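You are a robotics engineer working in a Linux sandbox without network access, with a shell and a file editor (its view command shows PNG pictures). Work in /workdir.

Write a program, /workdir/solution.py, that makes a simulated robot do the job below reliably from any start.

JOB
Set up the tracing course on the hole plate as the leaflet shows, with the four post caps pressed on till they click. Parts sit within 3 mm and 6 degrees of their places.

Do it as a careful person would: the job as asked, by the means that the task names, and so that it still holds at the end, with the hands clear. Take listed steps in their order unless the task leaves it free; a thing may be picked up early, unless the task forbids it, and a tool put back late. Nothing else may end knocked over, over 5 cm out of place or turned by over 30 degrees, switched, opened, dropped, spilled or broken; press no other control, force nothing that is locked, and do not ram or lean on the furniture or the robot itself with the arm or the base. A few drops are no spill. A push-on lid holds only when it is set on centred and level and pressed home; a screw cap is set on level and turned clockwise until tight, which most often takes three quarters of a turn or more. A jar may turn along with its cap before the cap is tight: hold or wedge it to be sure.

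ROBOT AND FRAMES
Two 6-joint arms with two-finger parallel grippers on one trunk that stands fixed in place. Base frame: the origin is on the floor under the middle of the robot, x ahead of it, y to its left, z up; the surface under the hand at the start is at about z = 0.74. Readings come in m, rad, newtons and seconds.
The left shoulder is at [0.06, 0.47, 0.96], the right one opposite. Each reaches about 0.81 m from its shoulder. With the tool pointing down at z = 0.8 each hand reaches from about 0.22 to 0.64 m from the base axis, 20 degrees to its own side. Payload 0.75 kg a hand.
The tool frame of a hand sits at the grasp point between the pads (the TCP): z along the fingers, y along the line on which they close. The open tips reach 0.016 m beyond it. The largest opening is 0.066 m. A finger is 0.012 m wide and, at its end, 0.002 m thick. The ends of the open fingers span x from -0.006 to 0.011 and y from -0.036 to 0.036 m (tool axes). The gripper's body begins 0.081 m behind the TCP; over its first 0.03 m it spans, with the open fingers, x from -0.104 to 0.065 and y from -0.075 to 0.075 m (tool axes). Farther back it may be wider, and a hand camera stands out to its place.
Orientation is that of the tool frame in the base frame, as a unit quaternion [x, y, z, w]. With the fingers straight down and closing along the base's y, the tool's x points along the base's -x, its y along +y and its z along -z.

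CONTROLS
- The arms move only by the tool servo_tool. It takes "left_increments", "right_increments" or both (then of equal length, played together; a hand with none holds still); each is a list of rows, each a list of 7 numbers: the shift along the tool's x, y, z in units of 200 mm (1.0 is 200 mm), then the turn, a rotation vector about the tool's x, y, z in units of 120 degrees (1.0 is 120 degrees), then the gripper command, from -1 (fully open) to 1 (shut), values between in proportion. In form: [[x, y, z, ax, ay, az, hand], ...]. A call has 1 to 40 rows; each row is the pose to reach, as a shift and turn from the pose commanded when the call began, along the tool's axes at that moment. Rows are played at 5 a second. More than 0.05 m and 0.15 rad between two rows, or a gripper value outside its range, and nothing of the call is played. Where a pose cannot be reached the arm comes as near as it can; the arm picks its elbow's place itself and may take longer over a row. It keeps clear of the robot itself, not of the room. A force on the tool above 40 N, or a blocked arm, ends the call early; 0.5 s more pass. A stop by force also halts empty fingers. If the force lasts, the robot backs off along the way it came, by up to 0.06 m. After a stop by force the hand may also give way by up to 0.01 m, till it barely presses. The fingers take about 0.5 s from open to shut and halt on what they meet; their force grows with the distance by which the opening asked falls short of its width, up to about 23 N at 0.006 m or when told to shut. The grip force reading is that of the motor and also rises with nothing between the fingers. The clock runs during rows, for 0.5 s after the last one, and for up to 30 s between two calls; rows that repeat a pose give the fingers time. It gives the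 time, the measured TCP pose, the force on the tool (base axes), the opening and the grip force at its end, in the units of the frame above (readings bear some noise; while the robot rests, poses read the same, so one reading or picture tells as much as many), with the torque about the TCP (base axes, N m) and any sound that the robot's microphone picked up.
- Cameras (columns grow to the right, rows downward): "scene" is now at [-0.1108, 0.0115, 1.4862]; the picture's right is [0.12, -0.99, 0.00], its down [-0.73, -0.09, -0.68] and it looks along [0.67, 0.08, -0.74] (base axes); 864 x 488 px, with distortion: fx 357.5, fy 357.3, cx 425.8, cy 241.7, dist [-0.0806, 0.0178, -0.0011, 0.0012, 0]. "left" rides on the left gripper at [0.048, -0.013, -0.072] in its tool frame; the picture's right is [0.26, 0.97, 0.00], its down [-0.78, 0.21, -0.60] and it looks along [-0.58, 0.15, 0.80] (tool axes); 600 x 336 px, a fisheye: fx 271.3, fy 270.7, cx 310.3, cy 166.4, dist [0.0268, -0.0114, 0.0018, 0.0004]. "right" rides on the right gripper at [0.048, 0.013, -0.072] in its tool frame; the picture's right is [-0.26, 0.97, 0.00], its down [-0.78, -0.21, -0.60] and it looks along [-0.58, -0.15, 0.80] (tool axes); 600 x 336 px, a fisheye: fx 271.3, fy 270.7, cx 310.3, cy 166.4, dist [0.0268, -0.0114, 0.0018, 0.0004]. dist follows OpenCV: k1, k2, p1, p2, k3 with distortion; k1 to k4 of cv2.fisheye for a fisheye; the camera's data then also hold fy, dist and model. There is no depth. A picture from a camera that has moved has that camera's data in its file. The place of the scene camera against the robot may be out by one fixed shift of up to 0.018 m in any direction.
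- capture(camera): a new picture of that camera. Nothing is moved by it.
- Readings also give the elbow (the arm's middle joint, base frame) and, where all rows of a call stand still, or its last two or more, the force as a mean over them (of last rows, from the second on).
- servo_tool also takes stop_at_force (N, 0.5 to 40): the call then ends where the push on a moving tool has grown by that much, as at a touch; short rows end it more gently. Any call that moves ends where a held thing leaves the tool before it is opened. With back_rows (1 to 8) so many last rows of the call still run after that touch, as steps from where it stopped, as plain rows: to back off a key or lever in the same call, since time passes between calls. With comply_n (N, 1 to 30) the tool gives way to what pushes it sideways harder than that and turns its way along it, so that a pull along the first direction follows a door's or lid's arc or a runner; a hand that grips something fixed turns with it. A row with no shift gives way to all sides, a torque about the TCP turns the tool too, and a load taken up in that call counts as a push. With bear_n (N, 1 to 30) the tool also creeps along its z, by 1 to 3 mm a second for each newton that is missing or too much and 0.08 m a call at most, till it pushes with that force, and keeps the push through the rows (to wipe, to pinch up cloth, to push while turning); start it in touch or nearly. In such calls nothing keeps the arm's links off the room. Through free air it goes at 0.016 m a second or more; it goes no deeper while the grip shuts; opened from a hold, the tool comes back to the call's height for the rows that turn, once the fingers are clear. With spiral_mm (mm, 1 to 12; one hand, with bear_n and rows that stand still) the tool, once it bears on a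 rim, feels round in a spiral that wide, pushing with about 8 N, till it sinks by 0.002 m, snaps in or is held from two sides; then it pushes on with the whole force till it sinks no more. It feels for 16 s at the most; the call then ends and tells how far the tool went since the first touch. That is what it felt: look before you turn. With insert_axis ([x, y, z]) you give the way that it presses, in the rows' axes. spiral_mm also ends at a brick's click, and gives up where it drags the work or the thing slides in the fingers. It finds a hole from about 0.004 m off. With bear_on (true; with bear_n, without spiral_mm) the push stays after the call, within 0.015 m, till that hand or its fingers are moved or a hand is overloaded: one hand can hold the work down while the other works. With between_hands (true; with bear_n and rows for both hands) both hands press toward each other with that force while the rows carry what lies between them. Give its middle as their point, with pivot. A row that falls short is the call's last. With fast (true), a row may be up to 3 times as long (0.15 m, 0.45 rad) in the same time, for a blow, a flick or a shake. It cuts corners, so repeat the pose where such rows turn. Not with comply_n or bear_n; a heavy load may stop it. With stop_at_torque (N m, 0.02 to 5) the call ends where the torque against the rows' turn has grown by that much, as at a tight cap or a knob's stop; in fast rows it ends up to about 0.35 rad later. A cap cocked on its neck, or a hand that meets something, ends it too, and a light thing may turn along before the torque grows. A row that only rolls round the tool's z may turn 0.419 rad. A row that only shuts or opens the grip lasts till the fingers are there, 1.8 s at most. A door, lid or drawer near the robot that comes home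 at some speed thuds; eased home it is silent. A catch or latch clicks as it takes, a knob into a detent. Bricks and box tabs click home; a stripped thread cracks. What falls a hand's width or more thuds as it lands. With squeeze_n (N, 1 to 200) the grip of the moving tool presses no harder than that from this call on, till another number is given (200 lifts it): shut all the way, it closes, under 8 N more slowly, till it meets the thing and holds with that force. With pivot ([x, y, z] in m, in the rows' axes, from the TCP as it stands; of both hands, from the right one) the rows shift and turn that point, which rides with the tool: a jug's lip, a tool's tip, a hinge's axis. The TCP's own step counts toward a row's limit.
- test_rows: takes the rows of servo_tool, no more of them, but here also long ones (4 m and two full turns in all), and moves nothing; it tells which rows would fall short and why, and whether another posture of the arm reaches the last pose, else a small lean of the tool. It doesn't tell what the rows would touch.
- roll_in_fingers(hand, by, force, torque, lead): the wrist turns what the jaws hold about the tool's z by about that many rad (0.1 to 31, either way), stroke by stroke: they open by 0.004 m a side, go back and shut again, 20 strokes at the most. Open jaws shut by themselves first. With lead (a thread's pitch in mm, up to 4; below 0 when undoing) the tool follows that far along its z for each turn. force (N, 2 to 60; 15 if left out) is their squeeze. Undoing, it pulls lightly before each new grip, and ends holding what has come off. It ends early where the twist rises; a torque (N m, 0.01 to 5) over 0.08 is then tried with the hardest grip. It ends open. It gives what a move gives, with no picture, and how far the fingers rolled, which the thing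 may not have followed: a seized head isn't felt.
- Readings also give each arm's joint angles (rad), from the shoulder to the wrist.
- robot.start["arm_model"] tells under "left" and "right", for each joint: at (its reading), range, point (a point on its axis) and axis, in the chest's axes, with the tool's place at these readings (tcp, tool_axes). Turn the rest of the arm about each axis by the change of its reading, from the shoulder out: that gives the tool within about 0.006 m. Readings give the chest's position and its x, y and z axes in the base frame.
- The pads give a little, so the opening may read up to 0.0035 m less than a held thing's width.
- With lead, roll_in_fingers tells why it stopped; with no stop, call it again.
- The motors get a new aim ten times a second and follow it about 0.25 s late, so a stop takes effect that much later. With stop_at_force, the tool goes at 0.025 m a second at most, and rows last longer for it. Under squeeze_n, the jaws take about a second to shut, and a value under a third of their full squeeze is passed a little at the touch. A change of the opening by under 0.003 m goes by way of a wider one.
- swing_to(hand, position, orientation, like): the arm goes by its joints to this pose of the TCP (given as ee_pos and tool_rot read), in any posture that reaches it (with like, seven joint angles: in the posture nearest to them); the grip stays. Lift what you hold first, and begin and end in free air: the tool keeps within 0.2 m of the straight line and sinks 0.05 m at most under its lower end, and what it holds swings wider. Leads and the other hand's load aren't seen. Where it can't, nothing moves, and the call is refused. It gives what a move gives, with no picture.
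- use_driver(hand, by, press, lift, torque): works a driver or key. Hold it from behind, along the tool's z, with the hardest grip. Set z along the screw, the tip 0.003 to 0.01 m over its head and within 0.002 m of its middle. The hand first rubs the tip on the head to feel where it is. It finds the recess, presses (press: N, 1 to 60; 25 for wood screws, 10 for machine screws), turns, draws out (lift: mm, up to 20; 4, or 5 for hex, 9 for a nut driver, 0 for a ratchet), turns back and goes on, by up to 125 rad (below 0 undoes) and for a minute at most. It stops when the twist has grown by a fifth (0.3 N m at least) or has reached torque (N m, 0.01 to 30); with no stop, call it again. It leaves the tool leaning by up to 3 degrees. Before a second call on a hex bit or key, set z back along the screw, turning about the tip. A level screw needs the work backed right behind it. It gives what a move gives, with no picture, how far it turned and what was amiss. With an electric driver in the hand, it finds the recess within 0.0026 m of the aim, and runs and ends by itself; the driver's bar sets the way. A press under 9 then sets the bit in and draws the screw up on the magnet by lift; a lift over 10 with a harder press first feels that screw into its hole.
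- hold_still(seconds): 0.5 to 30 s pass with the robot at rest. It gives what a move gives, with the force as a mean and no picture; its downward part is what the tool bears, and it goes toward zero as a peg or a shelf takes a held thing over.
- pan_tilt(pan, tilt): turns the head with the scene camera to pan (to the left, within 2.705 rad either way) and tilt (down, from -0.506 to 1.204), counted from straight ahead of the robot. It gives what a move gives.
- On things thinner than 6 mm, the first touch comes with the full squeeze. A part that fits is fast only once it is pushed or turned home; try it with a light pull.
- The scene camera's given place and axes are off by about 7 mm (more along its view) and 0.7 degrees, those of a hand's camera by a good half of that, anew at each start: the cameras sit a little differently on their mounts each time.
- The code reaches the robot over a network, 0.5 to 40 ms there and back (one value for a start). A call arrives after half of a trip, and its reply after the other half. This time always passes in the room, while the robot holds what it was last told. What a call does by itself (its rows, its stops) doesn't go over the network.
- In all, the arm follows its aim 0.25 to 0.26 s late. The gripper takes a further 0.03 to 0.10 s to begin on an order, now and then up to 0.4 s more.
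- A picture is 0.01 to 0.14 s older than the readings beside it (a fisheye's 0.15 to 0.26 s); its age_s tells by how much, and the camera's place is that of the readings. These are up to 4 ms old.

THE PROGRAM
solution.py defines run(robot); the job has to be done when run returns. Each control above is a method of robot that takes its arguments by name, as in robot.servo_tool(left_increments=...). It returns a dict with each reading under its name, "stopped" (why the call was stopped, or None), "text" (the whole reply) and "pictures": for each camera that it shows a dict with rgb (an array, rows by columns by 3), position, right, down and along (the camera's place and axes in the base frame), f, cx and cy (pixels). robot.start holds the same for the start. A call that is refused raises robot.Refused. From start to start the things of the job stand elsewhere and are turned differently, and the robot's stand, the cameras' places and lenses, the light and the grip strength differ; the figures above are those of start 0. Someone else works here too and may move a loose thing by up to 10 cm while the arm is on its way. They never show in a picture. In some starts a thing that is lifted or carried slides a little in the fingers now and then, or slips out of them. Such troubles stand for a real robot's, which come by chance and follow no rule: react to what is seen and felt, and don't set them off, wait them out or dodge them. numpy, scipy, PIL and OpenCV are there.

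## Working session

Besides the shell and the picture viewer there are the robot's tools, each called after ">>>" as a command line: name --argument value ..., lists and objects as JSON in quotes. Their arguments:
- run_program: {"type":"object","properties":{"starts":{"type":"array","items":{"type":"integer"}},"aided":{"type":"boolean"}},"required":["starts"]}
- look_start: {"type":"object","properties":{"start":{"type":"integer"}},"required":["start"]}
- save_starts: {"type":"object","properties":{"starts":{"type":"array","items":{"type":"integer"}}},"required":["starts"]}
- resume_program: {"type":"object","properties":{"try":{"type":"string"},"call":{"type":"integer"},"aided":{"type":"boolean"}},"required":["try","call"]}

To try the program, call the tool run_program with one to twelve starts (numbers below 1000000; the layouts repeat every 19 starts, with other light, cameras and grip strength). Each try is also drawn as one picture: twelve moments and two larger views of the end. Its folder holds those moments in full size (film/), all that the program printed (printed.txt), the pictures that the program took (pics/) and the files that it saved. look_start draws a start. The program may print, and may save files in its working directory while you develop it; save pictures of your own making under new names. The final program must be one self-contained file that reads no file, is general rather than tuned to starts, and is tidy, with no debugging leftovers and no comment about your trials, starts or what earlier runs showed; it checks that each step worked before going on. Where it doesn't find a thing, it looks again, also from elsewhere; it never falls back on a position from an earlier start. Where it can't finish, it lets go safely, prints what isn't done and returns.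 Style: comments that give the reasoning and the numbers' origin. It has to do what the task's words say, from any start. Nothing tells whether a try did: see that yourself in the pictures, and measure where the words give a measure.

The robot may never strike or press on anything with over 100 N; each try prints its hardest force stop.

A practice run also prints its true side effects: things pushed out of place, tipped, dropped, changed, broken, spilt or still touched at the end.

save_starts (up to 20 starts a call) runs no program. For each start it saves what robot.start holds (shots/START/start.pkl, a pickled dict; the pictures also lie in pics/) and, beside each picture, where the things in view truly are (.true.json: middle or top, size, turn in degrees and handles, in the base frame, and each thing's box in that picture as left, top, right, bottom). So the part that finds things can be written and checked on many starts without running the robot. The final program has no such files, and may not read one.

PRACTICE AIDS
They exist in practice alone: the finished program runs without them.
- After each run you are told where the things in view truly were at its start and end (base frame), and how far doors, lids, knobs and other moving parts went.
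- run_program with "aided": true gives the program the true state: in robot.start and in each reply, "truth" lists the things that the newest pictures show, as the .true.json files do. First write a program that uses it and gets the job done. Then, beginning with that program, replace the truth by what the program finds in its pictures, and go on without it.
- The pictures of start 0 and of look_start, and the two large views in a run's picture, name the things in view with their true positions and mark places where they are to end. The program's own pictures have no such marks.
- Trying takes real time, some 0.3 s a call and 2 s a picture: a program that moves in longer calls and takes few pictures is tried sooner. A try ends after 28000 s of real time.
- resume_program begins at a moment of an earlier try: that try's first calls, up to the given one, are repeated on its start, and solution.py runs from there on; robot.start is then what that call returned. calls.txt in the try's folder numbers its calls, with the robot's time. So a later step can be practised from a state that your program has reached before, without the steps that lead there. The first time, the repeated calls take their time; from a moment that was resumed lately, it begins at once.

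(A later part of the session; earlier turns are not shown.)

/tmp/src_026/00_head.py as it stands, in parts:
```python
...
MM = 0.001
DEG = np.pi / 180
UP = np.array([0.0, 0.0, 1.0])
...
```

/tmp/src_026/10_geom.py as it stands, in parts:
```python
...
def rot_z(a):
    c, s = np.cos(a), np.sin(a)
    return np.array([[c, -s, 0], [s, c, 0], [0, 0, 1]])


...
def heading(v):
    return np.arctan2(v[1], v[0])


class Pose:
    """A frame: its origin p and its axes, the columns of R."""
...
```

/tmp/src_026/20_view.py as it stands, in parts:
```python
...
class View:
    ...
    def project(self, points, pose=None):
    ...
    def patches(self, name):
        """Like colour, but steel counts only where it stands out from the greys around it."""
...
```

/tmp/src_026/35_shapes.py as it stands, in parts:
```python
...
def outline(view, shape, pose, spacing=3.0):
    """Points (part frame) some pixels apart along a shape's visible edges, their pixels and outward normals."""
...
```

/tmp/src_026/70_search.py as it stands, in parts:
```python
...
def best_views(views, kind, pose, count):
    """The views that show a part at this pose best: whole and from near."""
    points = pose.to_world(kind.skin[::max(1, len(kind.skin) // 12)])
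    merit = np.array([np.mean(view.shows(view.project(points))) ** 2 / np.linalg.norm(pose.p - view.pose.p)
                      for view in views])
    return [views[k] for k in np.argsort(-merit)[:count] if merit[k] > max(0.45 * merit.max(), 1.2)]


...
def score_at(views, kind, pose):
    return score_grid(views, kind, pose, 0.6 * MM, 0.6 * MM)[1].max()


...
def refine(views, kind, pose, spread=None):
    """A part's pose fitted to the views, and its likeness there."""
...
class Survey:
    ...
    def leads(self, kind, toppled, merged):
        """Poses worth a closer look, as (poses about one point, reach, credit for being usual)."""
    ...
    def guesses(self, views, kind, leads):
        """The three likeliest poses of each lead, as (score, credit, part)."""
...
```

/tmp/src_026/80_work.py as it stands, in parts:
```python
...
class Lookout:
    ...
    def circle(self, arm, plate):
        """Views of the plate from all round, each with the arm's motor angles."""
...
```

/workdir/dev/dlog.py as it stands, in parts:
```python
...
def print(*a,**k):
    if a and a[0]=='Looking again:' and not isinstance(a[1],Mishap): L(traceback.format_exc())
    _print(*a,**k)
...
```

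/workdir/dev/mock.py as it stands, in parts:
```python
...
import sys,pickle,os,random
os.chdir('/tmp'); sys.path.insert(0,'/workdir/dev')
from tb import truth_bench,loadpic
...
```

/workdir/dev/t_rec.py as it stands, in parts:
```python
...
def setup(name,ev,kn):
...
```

```bash
cd /workdir/dev; grep -A1 "^survey" ../runs/026_start102/log.txt | grep -o "wave[^;]*"; grep -A5 "^t=667" ../runs/026_start102/log.txt | cut -c1-200; cat > /tmp/v.py <<'E'
import sys; sys.path.append('/workdir/dev')
from t_rec import *
ims=[]
for name,kn,P in (('026_start95','wave',Pose([0.597,0.256,0.770],rot_z(-97*DEG))),('026_start106','arch',Pose([0.535,0.284,0.770],rot_z(-91*DEG))),('026_start102','wave',Pose([0.635,0.218,0.770],rot_z(-90*DEG)))):
    d,views,b,sv,kind=setup(name,0,kn)
    e=[Pose(*p[1]) for p in d['events'][1]['parts'] if p[0]==kind.name][0]
    print(name,'logged',(e.p/MM).round(),e.R.round(2).tolist(),'score',score_at(best_views(views,kind,e,3),kind,e))
    R,s=refine(views,kind,P); print(' true-ish',(R.p/MM).round(),R.R[2].round(2),s,[round(float(score_at([v],kind,R)),2) for v in best_views(views,kind,R,3)])
    print(' patches',[((m/MM).round(),l,round(r,3)) for m,l,r in sv.patches(kind,False)])
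    print(' guesses',[(round(float(s),2),(p.pose.p/MM).round(),round(heading(p.pose.R[:,0])/DEG)) for s,c,p in sv.guesses(views,kind,sv.leads(kind,False,False))][:9])
    for v in best_views(views,kind,R,3):
        im=cv2.resize(np.clip(v.rgb[...,::-1],0,255).astype(np.uint8),None,fx=3,fy=3,interpolation=cv2.INTER_CUBIC)
        for X,c in ((R,(0,255,0)),(e,(255,0,255))):
            for p in outline(v,kind.shape,X,3)[1]: cv2.circle(im,tuple(((p+.5)*3-.5).round().astype(int).tolist()),1,c,-1)
        x,y=(v.project(R.p+0.02*UP)*3).astype(int)
        ims.append(cv2.copyMakeBorder(im,150,150,260,260,0)[y:y+300,x:x+520])
show_grid(ims,3)
E
python3 /tmp/v.py
```

```text
wave c [636, 219, 768]
wave c [636, 214, 774]L
wave c [643, 221, 767]L
wave c [644, 219, 757]L
wave c [640, 216, 763]L
wave c [641, 214, 763]L
wave c [627, 226, 778]L
t=667 wave contour at B1-E1 left tilt 55 turn -165 pad [35.5  0.  27. ] cost 7.2 from [636 219 768] to [640 -40 792] q [   5   58   61   63   61 -101] [ 34  67  39  46  31 -57] open [19. 19.]
    #95 spot [  3.  -10.    0.7] [0.3 0.5 0.7] 0.44
t=702 wave contour at B1-E1 left tilt 55 turn -165 pad [35.5  0.  27. ] cost 7.2 from [639 209 769] to [640 -40 792] q [  6  59  60  63  60 -99] [ 34  67  39  46  31 -57] open [19. 19.]
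    #96 spot [-0.6  0.  -0.1] [-0.7  0.5 -0.4] 0.45
    #97 spot [ 0.5 -4.1  0.1] [-1.2 -1.6 -1.1] 0.35
!! MISHAP the wave contour is not where it was
026_start95 logged [596. 257. 778.] [[0.11, 0.84, 0.53], [0.99, -0.1, -0.06], [0.0, 0.53, -0.85]] score 0.6163328404244258
 true-ish [598. 256. 767.] [-0.01  0.    1.  ] 0.5540838019603712 [0.64, 0.56, 0.47]
 patches [(array([601., 256., 771.]), 0.762, 0.009)]
 guesses [(0.54, array([599., 256., 766.]), 82), (0.37, array([601., 256., 766.]), 90), (0.34, array([595., 254., 766.]), 75), (0.03, array([461., -35., 804.]), 0), (0.02, array([463., -35., 792.]), 0), (0.02, array([463., -35., 800.]), 0)]
026_start106 logged [532. 284. 776.] [[0.04, 0.86, 0.51], [1.0, -0.01, -0.06], [-0.04, 0.51, -0.86]] score 0.5670898791839011
 true-ish [534. 283. 768.] [-0. -0.  1.] 0.5213632387365422 [0.69, 0.53, 0.34]
 patches [(array([535., 284., 771.]), 0.762, 0.008)]
 guesses [(0.49, array([537., 284., 766.]), 90), (0.35, array([533., 284., 766.]), 82), (0.31, array([539., 284., 766.]), 98), (0.01, array([510., -49., 800.]), 163), (0.01, array([512., -51., 804.]), 163), (0.01, array([512., -51., 812.]), 163)]
026_start102 logged [636. 214. 773.] [[-0.01, 0.72, 0.69], [1.0, -0.0, 0.02], [0.01, 0.69, -0.72]] score 0.49297721839207603
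 true-ish [635. 217. 770.] [0.   0.01 1.  ] 0.5044059918153526 [0.53, 0.47, 0.52]
 patches [(array([668., 210., 745.]), 0.74, 0.021), (array([639., 218., 771.]), 0.762, 0.012)]
 guesses [(0.36, array([666., 228., 740.]), 90), (0.29, array([664., 228., 740.]), 98), (0.26, array([668., 230., 740.]), 82), (0.5, array([639., 218., 766.]), 90), (0.36, array([635., 218., 766.]), 98), (0.35, array([641., 218., 766.]), 82), (0.07, array([639., -41., 800.]), 105), (0.06, array([639., -43., 804.]), 105), (0.05, array([641., -43., 796.]), 105)]
```

View /tmp/g.png

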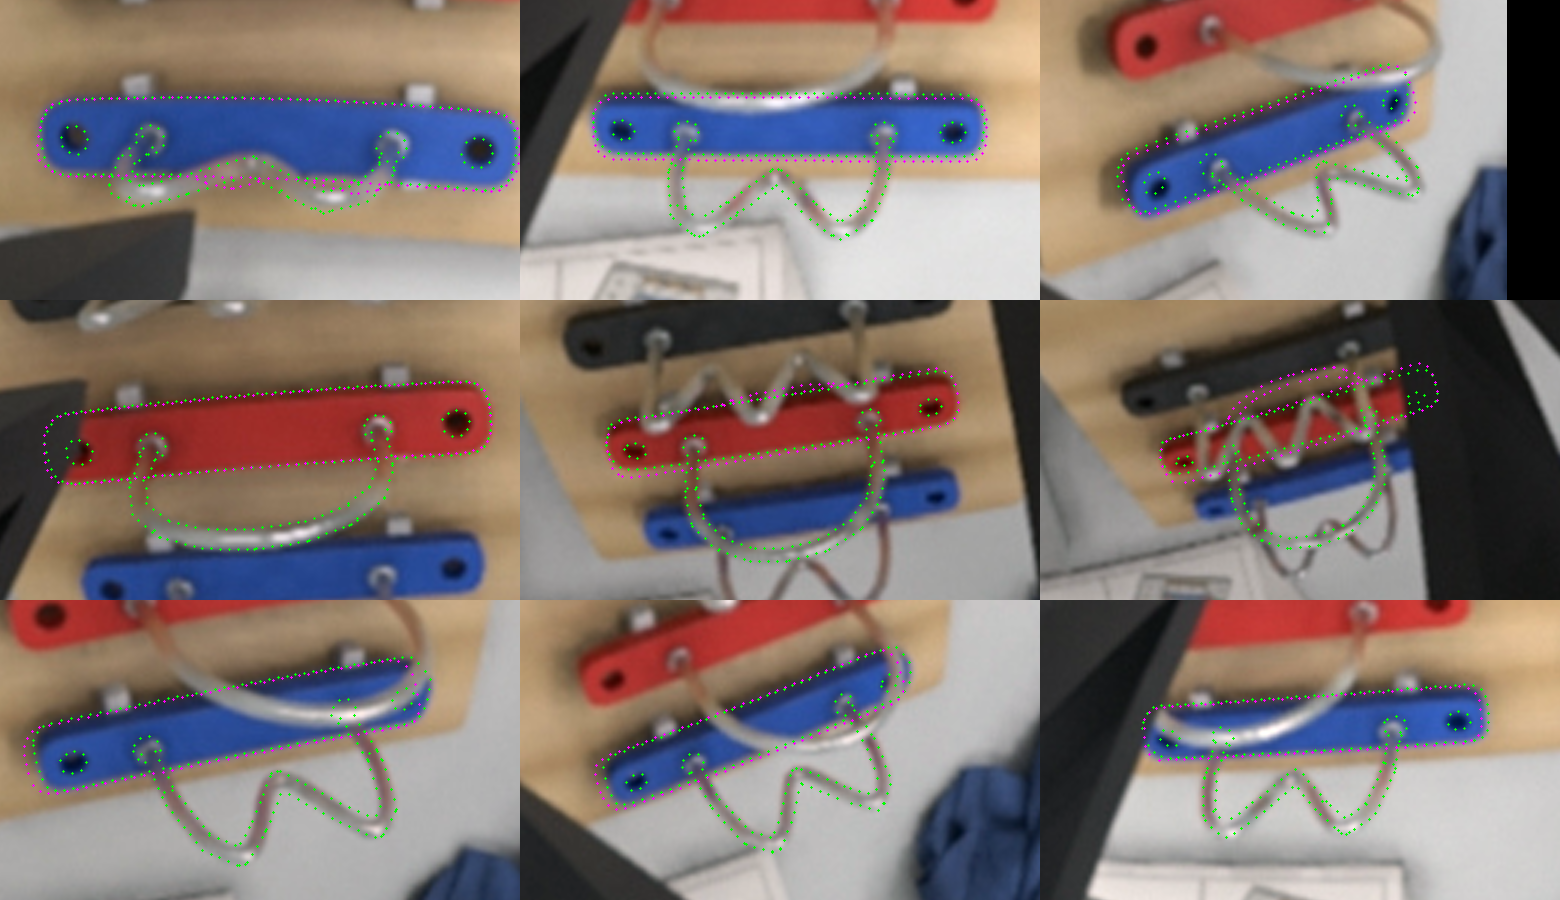

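```bash
cd /workdir/dev && wc -l src/*.py && cat src/70_search.py
```

```text
    17 src/00_head.py
   127 src/10_geom.py
   114 src/20_view.py
   179 src/30_plate.py
   130 src/35_shapes.py
   303 src/40_arm.py
    33 src/45_calib.py
   104 src/52_parts.py
    78 src/55_fit.py
   126 src/60_bench.py
   223 src/65_plan.py
   267 src/70_search.py
   510 src/80_work.py
    85 src/90_run.py
  2296 total


# ---------------------------------------------------------------- finding things

FOUND = 0.42        # likeness that makes a find worth going to; from afar true parts score 0.47 to 0.8
SURE = 0.55         # likeness that ends the search


def masked(view, parts):
    """The view with these parts left out."""
    view = copy.copy(view)
    for part in parts:
        view.free = view.free * (1 - paint(view, shape_at(part.kind, part.pose).pieces, part.pose))
    return view


def best_views(views, kind, pose, count):
    """The views that show a part at this pose best: whole and from near."""
    points = pose.to_world(kind.skin[::max(1, len(kind.skin) // 12)])
    merit = np.array([np.mean(view.shows(view.project(points))) ** 2 / np.linalg.norm(pose.p - view.pose.p)
                      for view in views])
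    return [views[k] for k in np.argsort(-merit)[:count] if merit[k] > max(0.45 * merit.max(), 1.2)]


def score_grid(views, kind, pose, reach, step):
    """Level shifts within reach and a part's likeness at each, as a mean over the views.

    The views disagree by a millimetre or two, so each counts with its best score one step around.
    """
    count = int(round(reach / step))
    shifts = level_grid(*[(-count * step, (count + 0.5) * step)] * 2, 0, step)
    total, weight = 0, 0.02 if len(views) == 1 else 0.05
    for view in views:
        score, seen = (x.reshape(shifts.shape[:2]) for x in likeness(view, kind, pose, shifts.reshape(-1, 3)))
        total = total + seen * (0.7 * cv2.dilate(score, np.ones((3, 3))) + 0.3 * score)
        weight = weight + seen
    return shifts.reshape(-1, 3), (np.zeros(shifts.shape[:2]) + total / weight).ravel()


def score_at(views, kind, pose):
    return score_grid(views, kind, pose, 0.6 * MM, 0.6 * MM)[1].max()


def play(kind, pose):
    """How far a resting part may be from a first guess: shifts and turns along its own axes."""
    vertical = np.abs(pose.R[2])
    if kind.family == 'contour':        # it may lie askew across the board's blocks
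        return np.r_[(6 - 2 * vertical) * MM, ([1, 2, 1] + 5 * vertical) * DEG]
    if vertical[2] > 0.9:
        return np.array([4 * MM, 4 * MM, 1.2 * MM, 0, 0, 0])
    return np.r_[(4 - 2.8 * vertical) * MM, (1 + 9 * vertical[:2]) * DEG, 0]


def hollowness(views, point, axes):
    """Evidence from all views that a cap's end, with its middle here and facing along the axes' z, has the hole.

    The hole is about half as bright as the face round it; the closed end is even.
    """
    angles = np.linspace(0, 2 * np.pi, 12, endpoint=False)
    circle = np.c_[np.cos(angles), np.sin(angles)] @ axes[:, :2].T
    evidence = 0.0
    for view in views:
        sight = view.pose.p - point
        pixels = view.project(point + np.array([2, 5.5])[:, None, None] * MM * circle)
        if unit(sight) @ axes[:, 2] > 0.3 and view.shows(pixels).all():
            inner, outer = sample(view.grey, pixels)
            brightness = np.mean(np.sort(inner)[:6]) / (np.median(outer) + 1)
            evidence += (0.82 - brightness) * (sight @ axes[:, 2]) / (sight @ sight)
    return evidence


def hole_down(views, pose):
    """A cap's outline is much the same end for end, so its hole has to tell which end is which."""
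    flipped = pose * Pose(CAP.height * UP, rot_y(np.pi))
    return max((pose, flipped), key=lambda way: hollowness(views, way.p, -way.R))


def refine(views, kind, pose, spread=None):
    """A part's pose fitted to the views, and its likeness there."""
    views = best_views(views, kind, pose, 3)
    if not views:
        return pose, 0.0
    reaches = (7, 5, 3, 2, 1.5) if kind.family == 'contour' else (3, 2, 1.5)
    pose = fit_shape(views, shape_at(kind, pose), pose, play(kind, pose) if spread is None else spread, reaches)[0]
    return pose, score_at(views, kind, pose)


def climb(views, kind, pose):
    """A contour that fell may rest on an edge or on other parts; its lean and height are found step by step."""
    views, middle, best = best_views(views, kind, pose, 3), Pose(0.02 * UP), 0.0
    steps = np.diag([0, 0, 7 * MM, 12 * DEG, 6 * DEG, 4 * DEG])[2:]
    for _ in range(8):
        trials = [pose] + [pose.shifted(step[:3]) * middle * Pose(R=rot_vec(step[3:])) * middle.inv()
                           for step in np.r_[steps, -steps]]
        grids = [score_grid(views, kind, trial, 0.01, 2 * MM) for trial in trials]
        k = int(np.argmax([scores.max() for _, scores in grids]))
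        shifts, scores = grids[k]
        if scores.max() < best + 0.01:
            break
        pose, best = trials[k].shifted(shifts[scores.argmax()]), scores.max()
    return pose


def resting_poses(kind, point, level, toppled):
    """The ways in which a part may stand or, if toppled, lie on a level with its middle over a point."""
    x, y = point[:2]
    if kind.family == 'contour' and toppled:        # lying flat, it is on the wire's top at 9 degrees past level
        return [Pose([x, y, level + 0.012], rot_z(yaw * DEG) @ rot_vec([lean * DEG, 0, 0]))
                for lean in (99, 50, 8) for yaw in np.arange(0, 360, 7.5)]
    if kind.family == 'contour':
        lift = 4 * MM if level == DECK_Z else 0     # halfway between the board and its 8 mm blocks
        return [Pose([x, y, level + lift], rot_z(yaw)) for yaw in np.arange(0, 180, 7.5) * DEG]
    if toppled and kind is RING:                    # too flat to stay on its edge
        return []
    if not toppled:
        sunk = [PEG] if kind.pegged and level == DECK_Z else []
        return [Pose([x, y, level - depth]) for depth in sunk + [0]]
    axes = [rot_z(yaw) @ rot_y(np.pi / 2) for yaw in np.arange(0, 360, 15) * DEG]
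    poses = [Pose(np.array([x, y, level + kind.width / 2]) - kind.middle * R[:, 2], R) for R in axes]
    return poses + ([Pose([x, y, level + kind.height], rot_y(np.pi))] if kind is CAP else [])


class Survey:
    """What a set of views shows of the bench. doubts are points where a closer look did not bear out a find."""

    RANGES = (0.17, 0.76), (-0.66, 0.52)        # in x and y: all that the hands can reach
    STEP = 2.5 * MM

    def __init__(self, views, bench, doubts):
        self.views, self.bench, self.doubts = views, bench, doubts
        self.projections = {}
        empty = {hole for view in views for hole in plate_close_up(view, bench.plate)[1]}
        self.filled = bench.plate.to_world(np.delete(HOLE_POINTS, list(empty), axis=0))

    def is_filled(self, point):
        """Whether the plate's hole at this point shows as empty in none of the views."""
        return np.any(np.linalg.norm((self.filled - point)[:, :2], axis=1) < 0.01)

    def blobs(self, colour, z, smallest, agreement=0.45):
        """Patches of the level z that have a colour in most views, as their points; smallest is an area."""
        grid = level_grid(*self.RANGES, z, self.STEP)
        if z not in self.projections:
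            pixels = [view.project(grid).astype(np.float32) for view in self.views]
            weights = [view.shows(at) / np.sum((grid - view.pose.p) ** 2, axis=2)
                       for view, at in zip(self.views, pixels)]
            self.projections[z] = pixels, np.float32(weights / (np.sum(weights, axis=0) + 1))
        share = sum(sample(view.patches(colour), at) * weight
                    for view, at, weight in zip(self.views, *self.projections[z]))
        # The closing bridges the wire that crosses a contour's bar.
        mask = cv2.morphologyEx(np.uint8(share > agreement), cv2.MORPH_CLOSE, disc(1))
        count, labels, stats, _ = cv2.connectedComponentsWithStats(mask)
        return [grid[labels == k] for k in range(1, count) if stats[k, 4] * self.STEP ** 2 > smallest]

    def boards(self):
        found = []
        for points in self.blobs('wood', DECK_Z, 0.3 * BOARD_SIZE.prod(), 0.65):
            middle, size, angle = cv2.minAreaRect(np.float32(points[:, :2]))
            yaw = (angle + 90 * (size[1] > size[0]) + 90) % 180 - 90
            pose = Pose([*middle, DECK_Z], rot_z(yaw * DEG))
            near = [view for view in self.views if np.linalg.norm(view.pose.p - pose.p) < 0.42]
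            spread = np.array([8 * MM, 8 * MM, 0, 0, 0, 3 * DEG])
            found.append(fit_shape(near, BOARD, pose, spread, (10, 8, 6, 4, 2))[0])
        return found

    def front_edge(self):
        """x of the table's front edge: the last long straight edge before the boards, else just before them."""
        decks = self.bench.decks
        limit = min(pose.p[0] - np.abs(pose.R[0, :2]) @ size / 2 for pose, size in decks[1:] or decks) - 0.02
        grid = level_grid((self.RANGES[0][0], limit), (-0.45, 0.3), TABLE_Z, self.STEP)
        steps = np.full(grid.shape[:2], np.nan)
        for view in sorted(self.views, key=lambda view: -view.pose.p[0]):
            pixels = view.project(grid)
            grey = np.where(view.shows(pixels), np.log(sample(view.grey, pixels) + 10), np.nan)
            change = np.abs(np.roll(grey, 2, axis=0) - np.roll(grey, -2, axis=0))
            steps[2:-2] = np.where(np.isnan(change), steps, change)[2:-2]
        edges = np.nonzero(np.mean(np.nan_to_num(steps) > 0.12, axis=1) > 0.4)[0]
        return grid[edges[-1], 0, 0] if len(edges) else limit

    def patches(self, kind, merged):
        """Patches of a kind's colour and size, as (middle, level under it, how far from it the part may be).

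        With merged, 40 mm cells of the patches that are too large: there the part may have run together
        with something of its colour, as steel does with the shaded edges of the decks.
        """
        bench, is_bar = self.bench, kind.family == 'contour'
        for level, z in ((TABLE_Z, 0.745 if is_bar else 0.752), (DECK_Z, 0.771)):
            def carried(feet):
                return on_deck(bench.decks, feet, 0.01) if level == DECK_Z else ~on_deck(bench.decks, feet, -0.005)

            for points in self.blobs(kind.colour, z, (22 * MM if is_bar else 10 * MM) ** 2):
                middle, size, _ = cv2.minAreaRect(np.float32(points[:, :2]))
                middle = np.array([*middle, z]) if is_bar else points.mean(axis=0)
                feet = points if is_bar else middle[None]       # a bar may bridge the gap between two decks
                too_large = max(size) > (0.18 if is_bar else 0.085)
                if merged and too_large:
                    points = points[carried(points) & (points[:, 0] > bench.front)]
                    cells, counts = np.unique(np.round(points / 0.04), axis=0, return_counts=True)
                    yield from ((cell * 0.04, level, 0.022) for cell in cells[counts > 10])
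                elif not merged and not too_large and carried(feet).any() and max(size) > 0.05 * is_bar:
                    # A bar may be partly hidden, and a tall part's patch trails away from the camera.
                    slack = (0.142 - min(max(size), 0.142)) / 2 if is_bar else 0.3 * max(max(size) - 0.02, 0)
                    yield middle, level, 0.008 + slack

    def leads(self, kind, toppled, merged):
        """Poses worth a closer look, as (poses about one point, reach, credit for being usual)."""
        bench = self.bench
        leads = [(resting_poses(kind, point, level, toppled), reach, -0.15 * (point[0] < bench.front) - 0.1 * merged)
                 for point, level, reach in self.patches(kind, merged)]
        if merged:
            return leads
        if toppled:         # a post does not stand out from the plate, so all of that is searched
            return leads + [(resting_poses(kind, hole, DECK_Z, True), 0.02, 0)
                            for hole in bench.plate.to_world(HOLE_POINTS) if kind is POST]
        # Steel has no colour that gives it away, so its places on the boards are looked at in any case.
        homes = {POST: [(81, y, -14) for y in (-75, -25, 25, 75)], RING: [(-88, y, 0) for y in (-35, 35)]}.get(kind, [])
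        leads += [([Pose(board.to_world(np.array(home) * MM))], 0.008 if kind is POST else 0.02, 0.08)
                  for board in bench.boards for home in homes]
        if kind.pegged:
            return leads + [([Pose(hole - PEG * UP)], 2 * MM, 0.12) for hole in self.filled]
        return leads + [([bench.place(step).shifted(rise * MM * UP) for rise in (0, 4, 8, 12)], 2 * MM, 0)
                        for step in COURSE if step.kind is kind]

    def guesses(self, views, kind, leads):
        """The three likeliest poses of each lead, as (score, credit, part)."""
        for poses, reach, credit in leads:
            scored = []
            for pose in poses:
                best = best_views(views, kind, pose, 3)
                shifts, scores = score_grid(best, kind, pose, reach, max(2 * MM, reach / 12))
                pose = pose.shifted(shifts[scores.argmax()])
                if best_views(views, kind, pose, 1):
                    scored.append((scores.max() + credit, credit, Part(kind, pose)))
            yield from sorted(scored, key=lambda guess: -guess[0])[:3]

    def find(self, kind, known, wanted):
        """Up to wanted parts of this kind apart from the known ones."""
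        found = []

        def is_new(part, others):
            if self.bench.on_stems(kind, part.pose):
                others = [other for other in others if other.kind is kind]
            return all(other.kind.shape.distance(other.pose.to_local([part.middle]))[0] > 3 * MM for other in others)

        for merged, toppled in itertools.product((False, True), repeat=2):
            # What lies low may be half hidden by the parts that stand round it.
            clear = [masked(view, known if toppled else []) for view in self.views]
            leads = self.leads(kind, toppled, merged)
            guesses = [guess for guess in self.guesses(clear, kind, leads) if is_new(guess[2], known)]
            for _, credit, part in sorted(guesses, key=lambda guess: -guess[0])[:3 * wanted + 5]:
                if toppled and kind.family == 'contour':
                    part.pose = climb(clear, kind, part.pose)
                part.pose, score = refine(clear, kind, part.pose)
                if kind is CAP and not self.bench.on_stems(kind, part.pose):
                    part.pose = hole_down(clear, part.pose)
                    score += 0.03 * np.clip(hollowness(clear, part.pose.p, -part.pose.R), 0, 1)
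                if score + credit > FOUND:
                    mistakes = sum(np.linalg.norm(part.middle - point) < 0.02 for point in self.doubts)
                    found.append((score + credit - 0.1 * mistakes, part))
            chosen = []
            for score, part in sorted(found, key=lambda entry: -entry[0]):
                if is_new(part, known + [other for _, other in chosen]):
                    chosen.append((score, part))
            # A pin or a cap may look upright from afar when it lies, so that is always tried too.
            enough = FOUND if toppled else np.inf if kind.family in ('pin', 'cap') else SURE
            if sum(score > enough for score, _ in chosen) >= wanted:
                break
        return [part for _, part in chosen[:wanted]]
```

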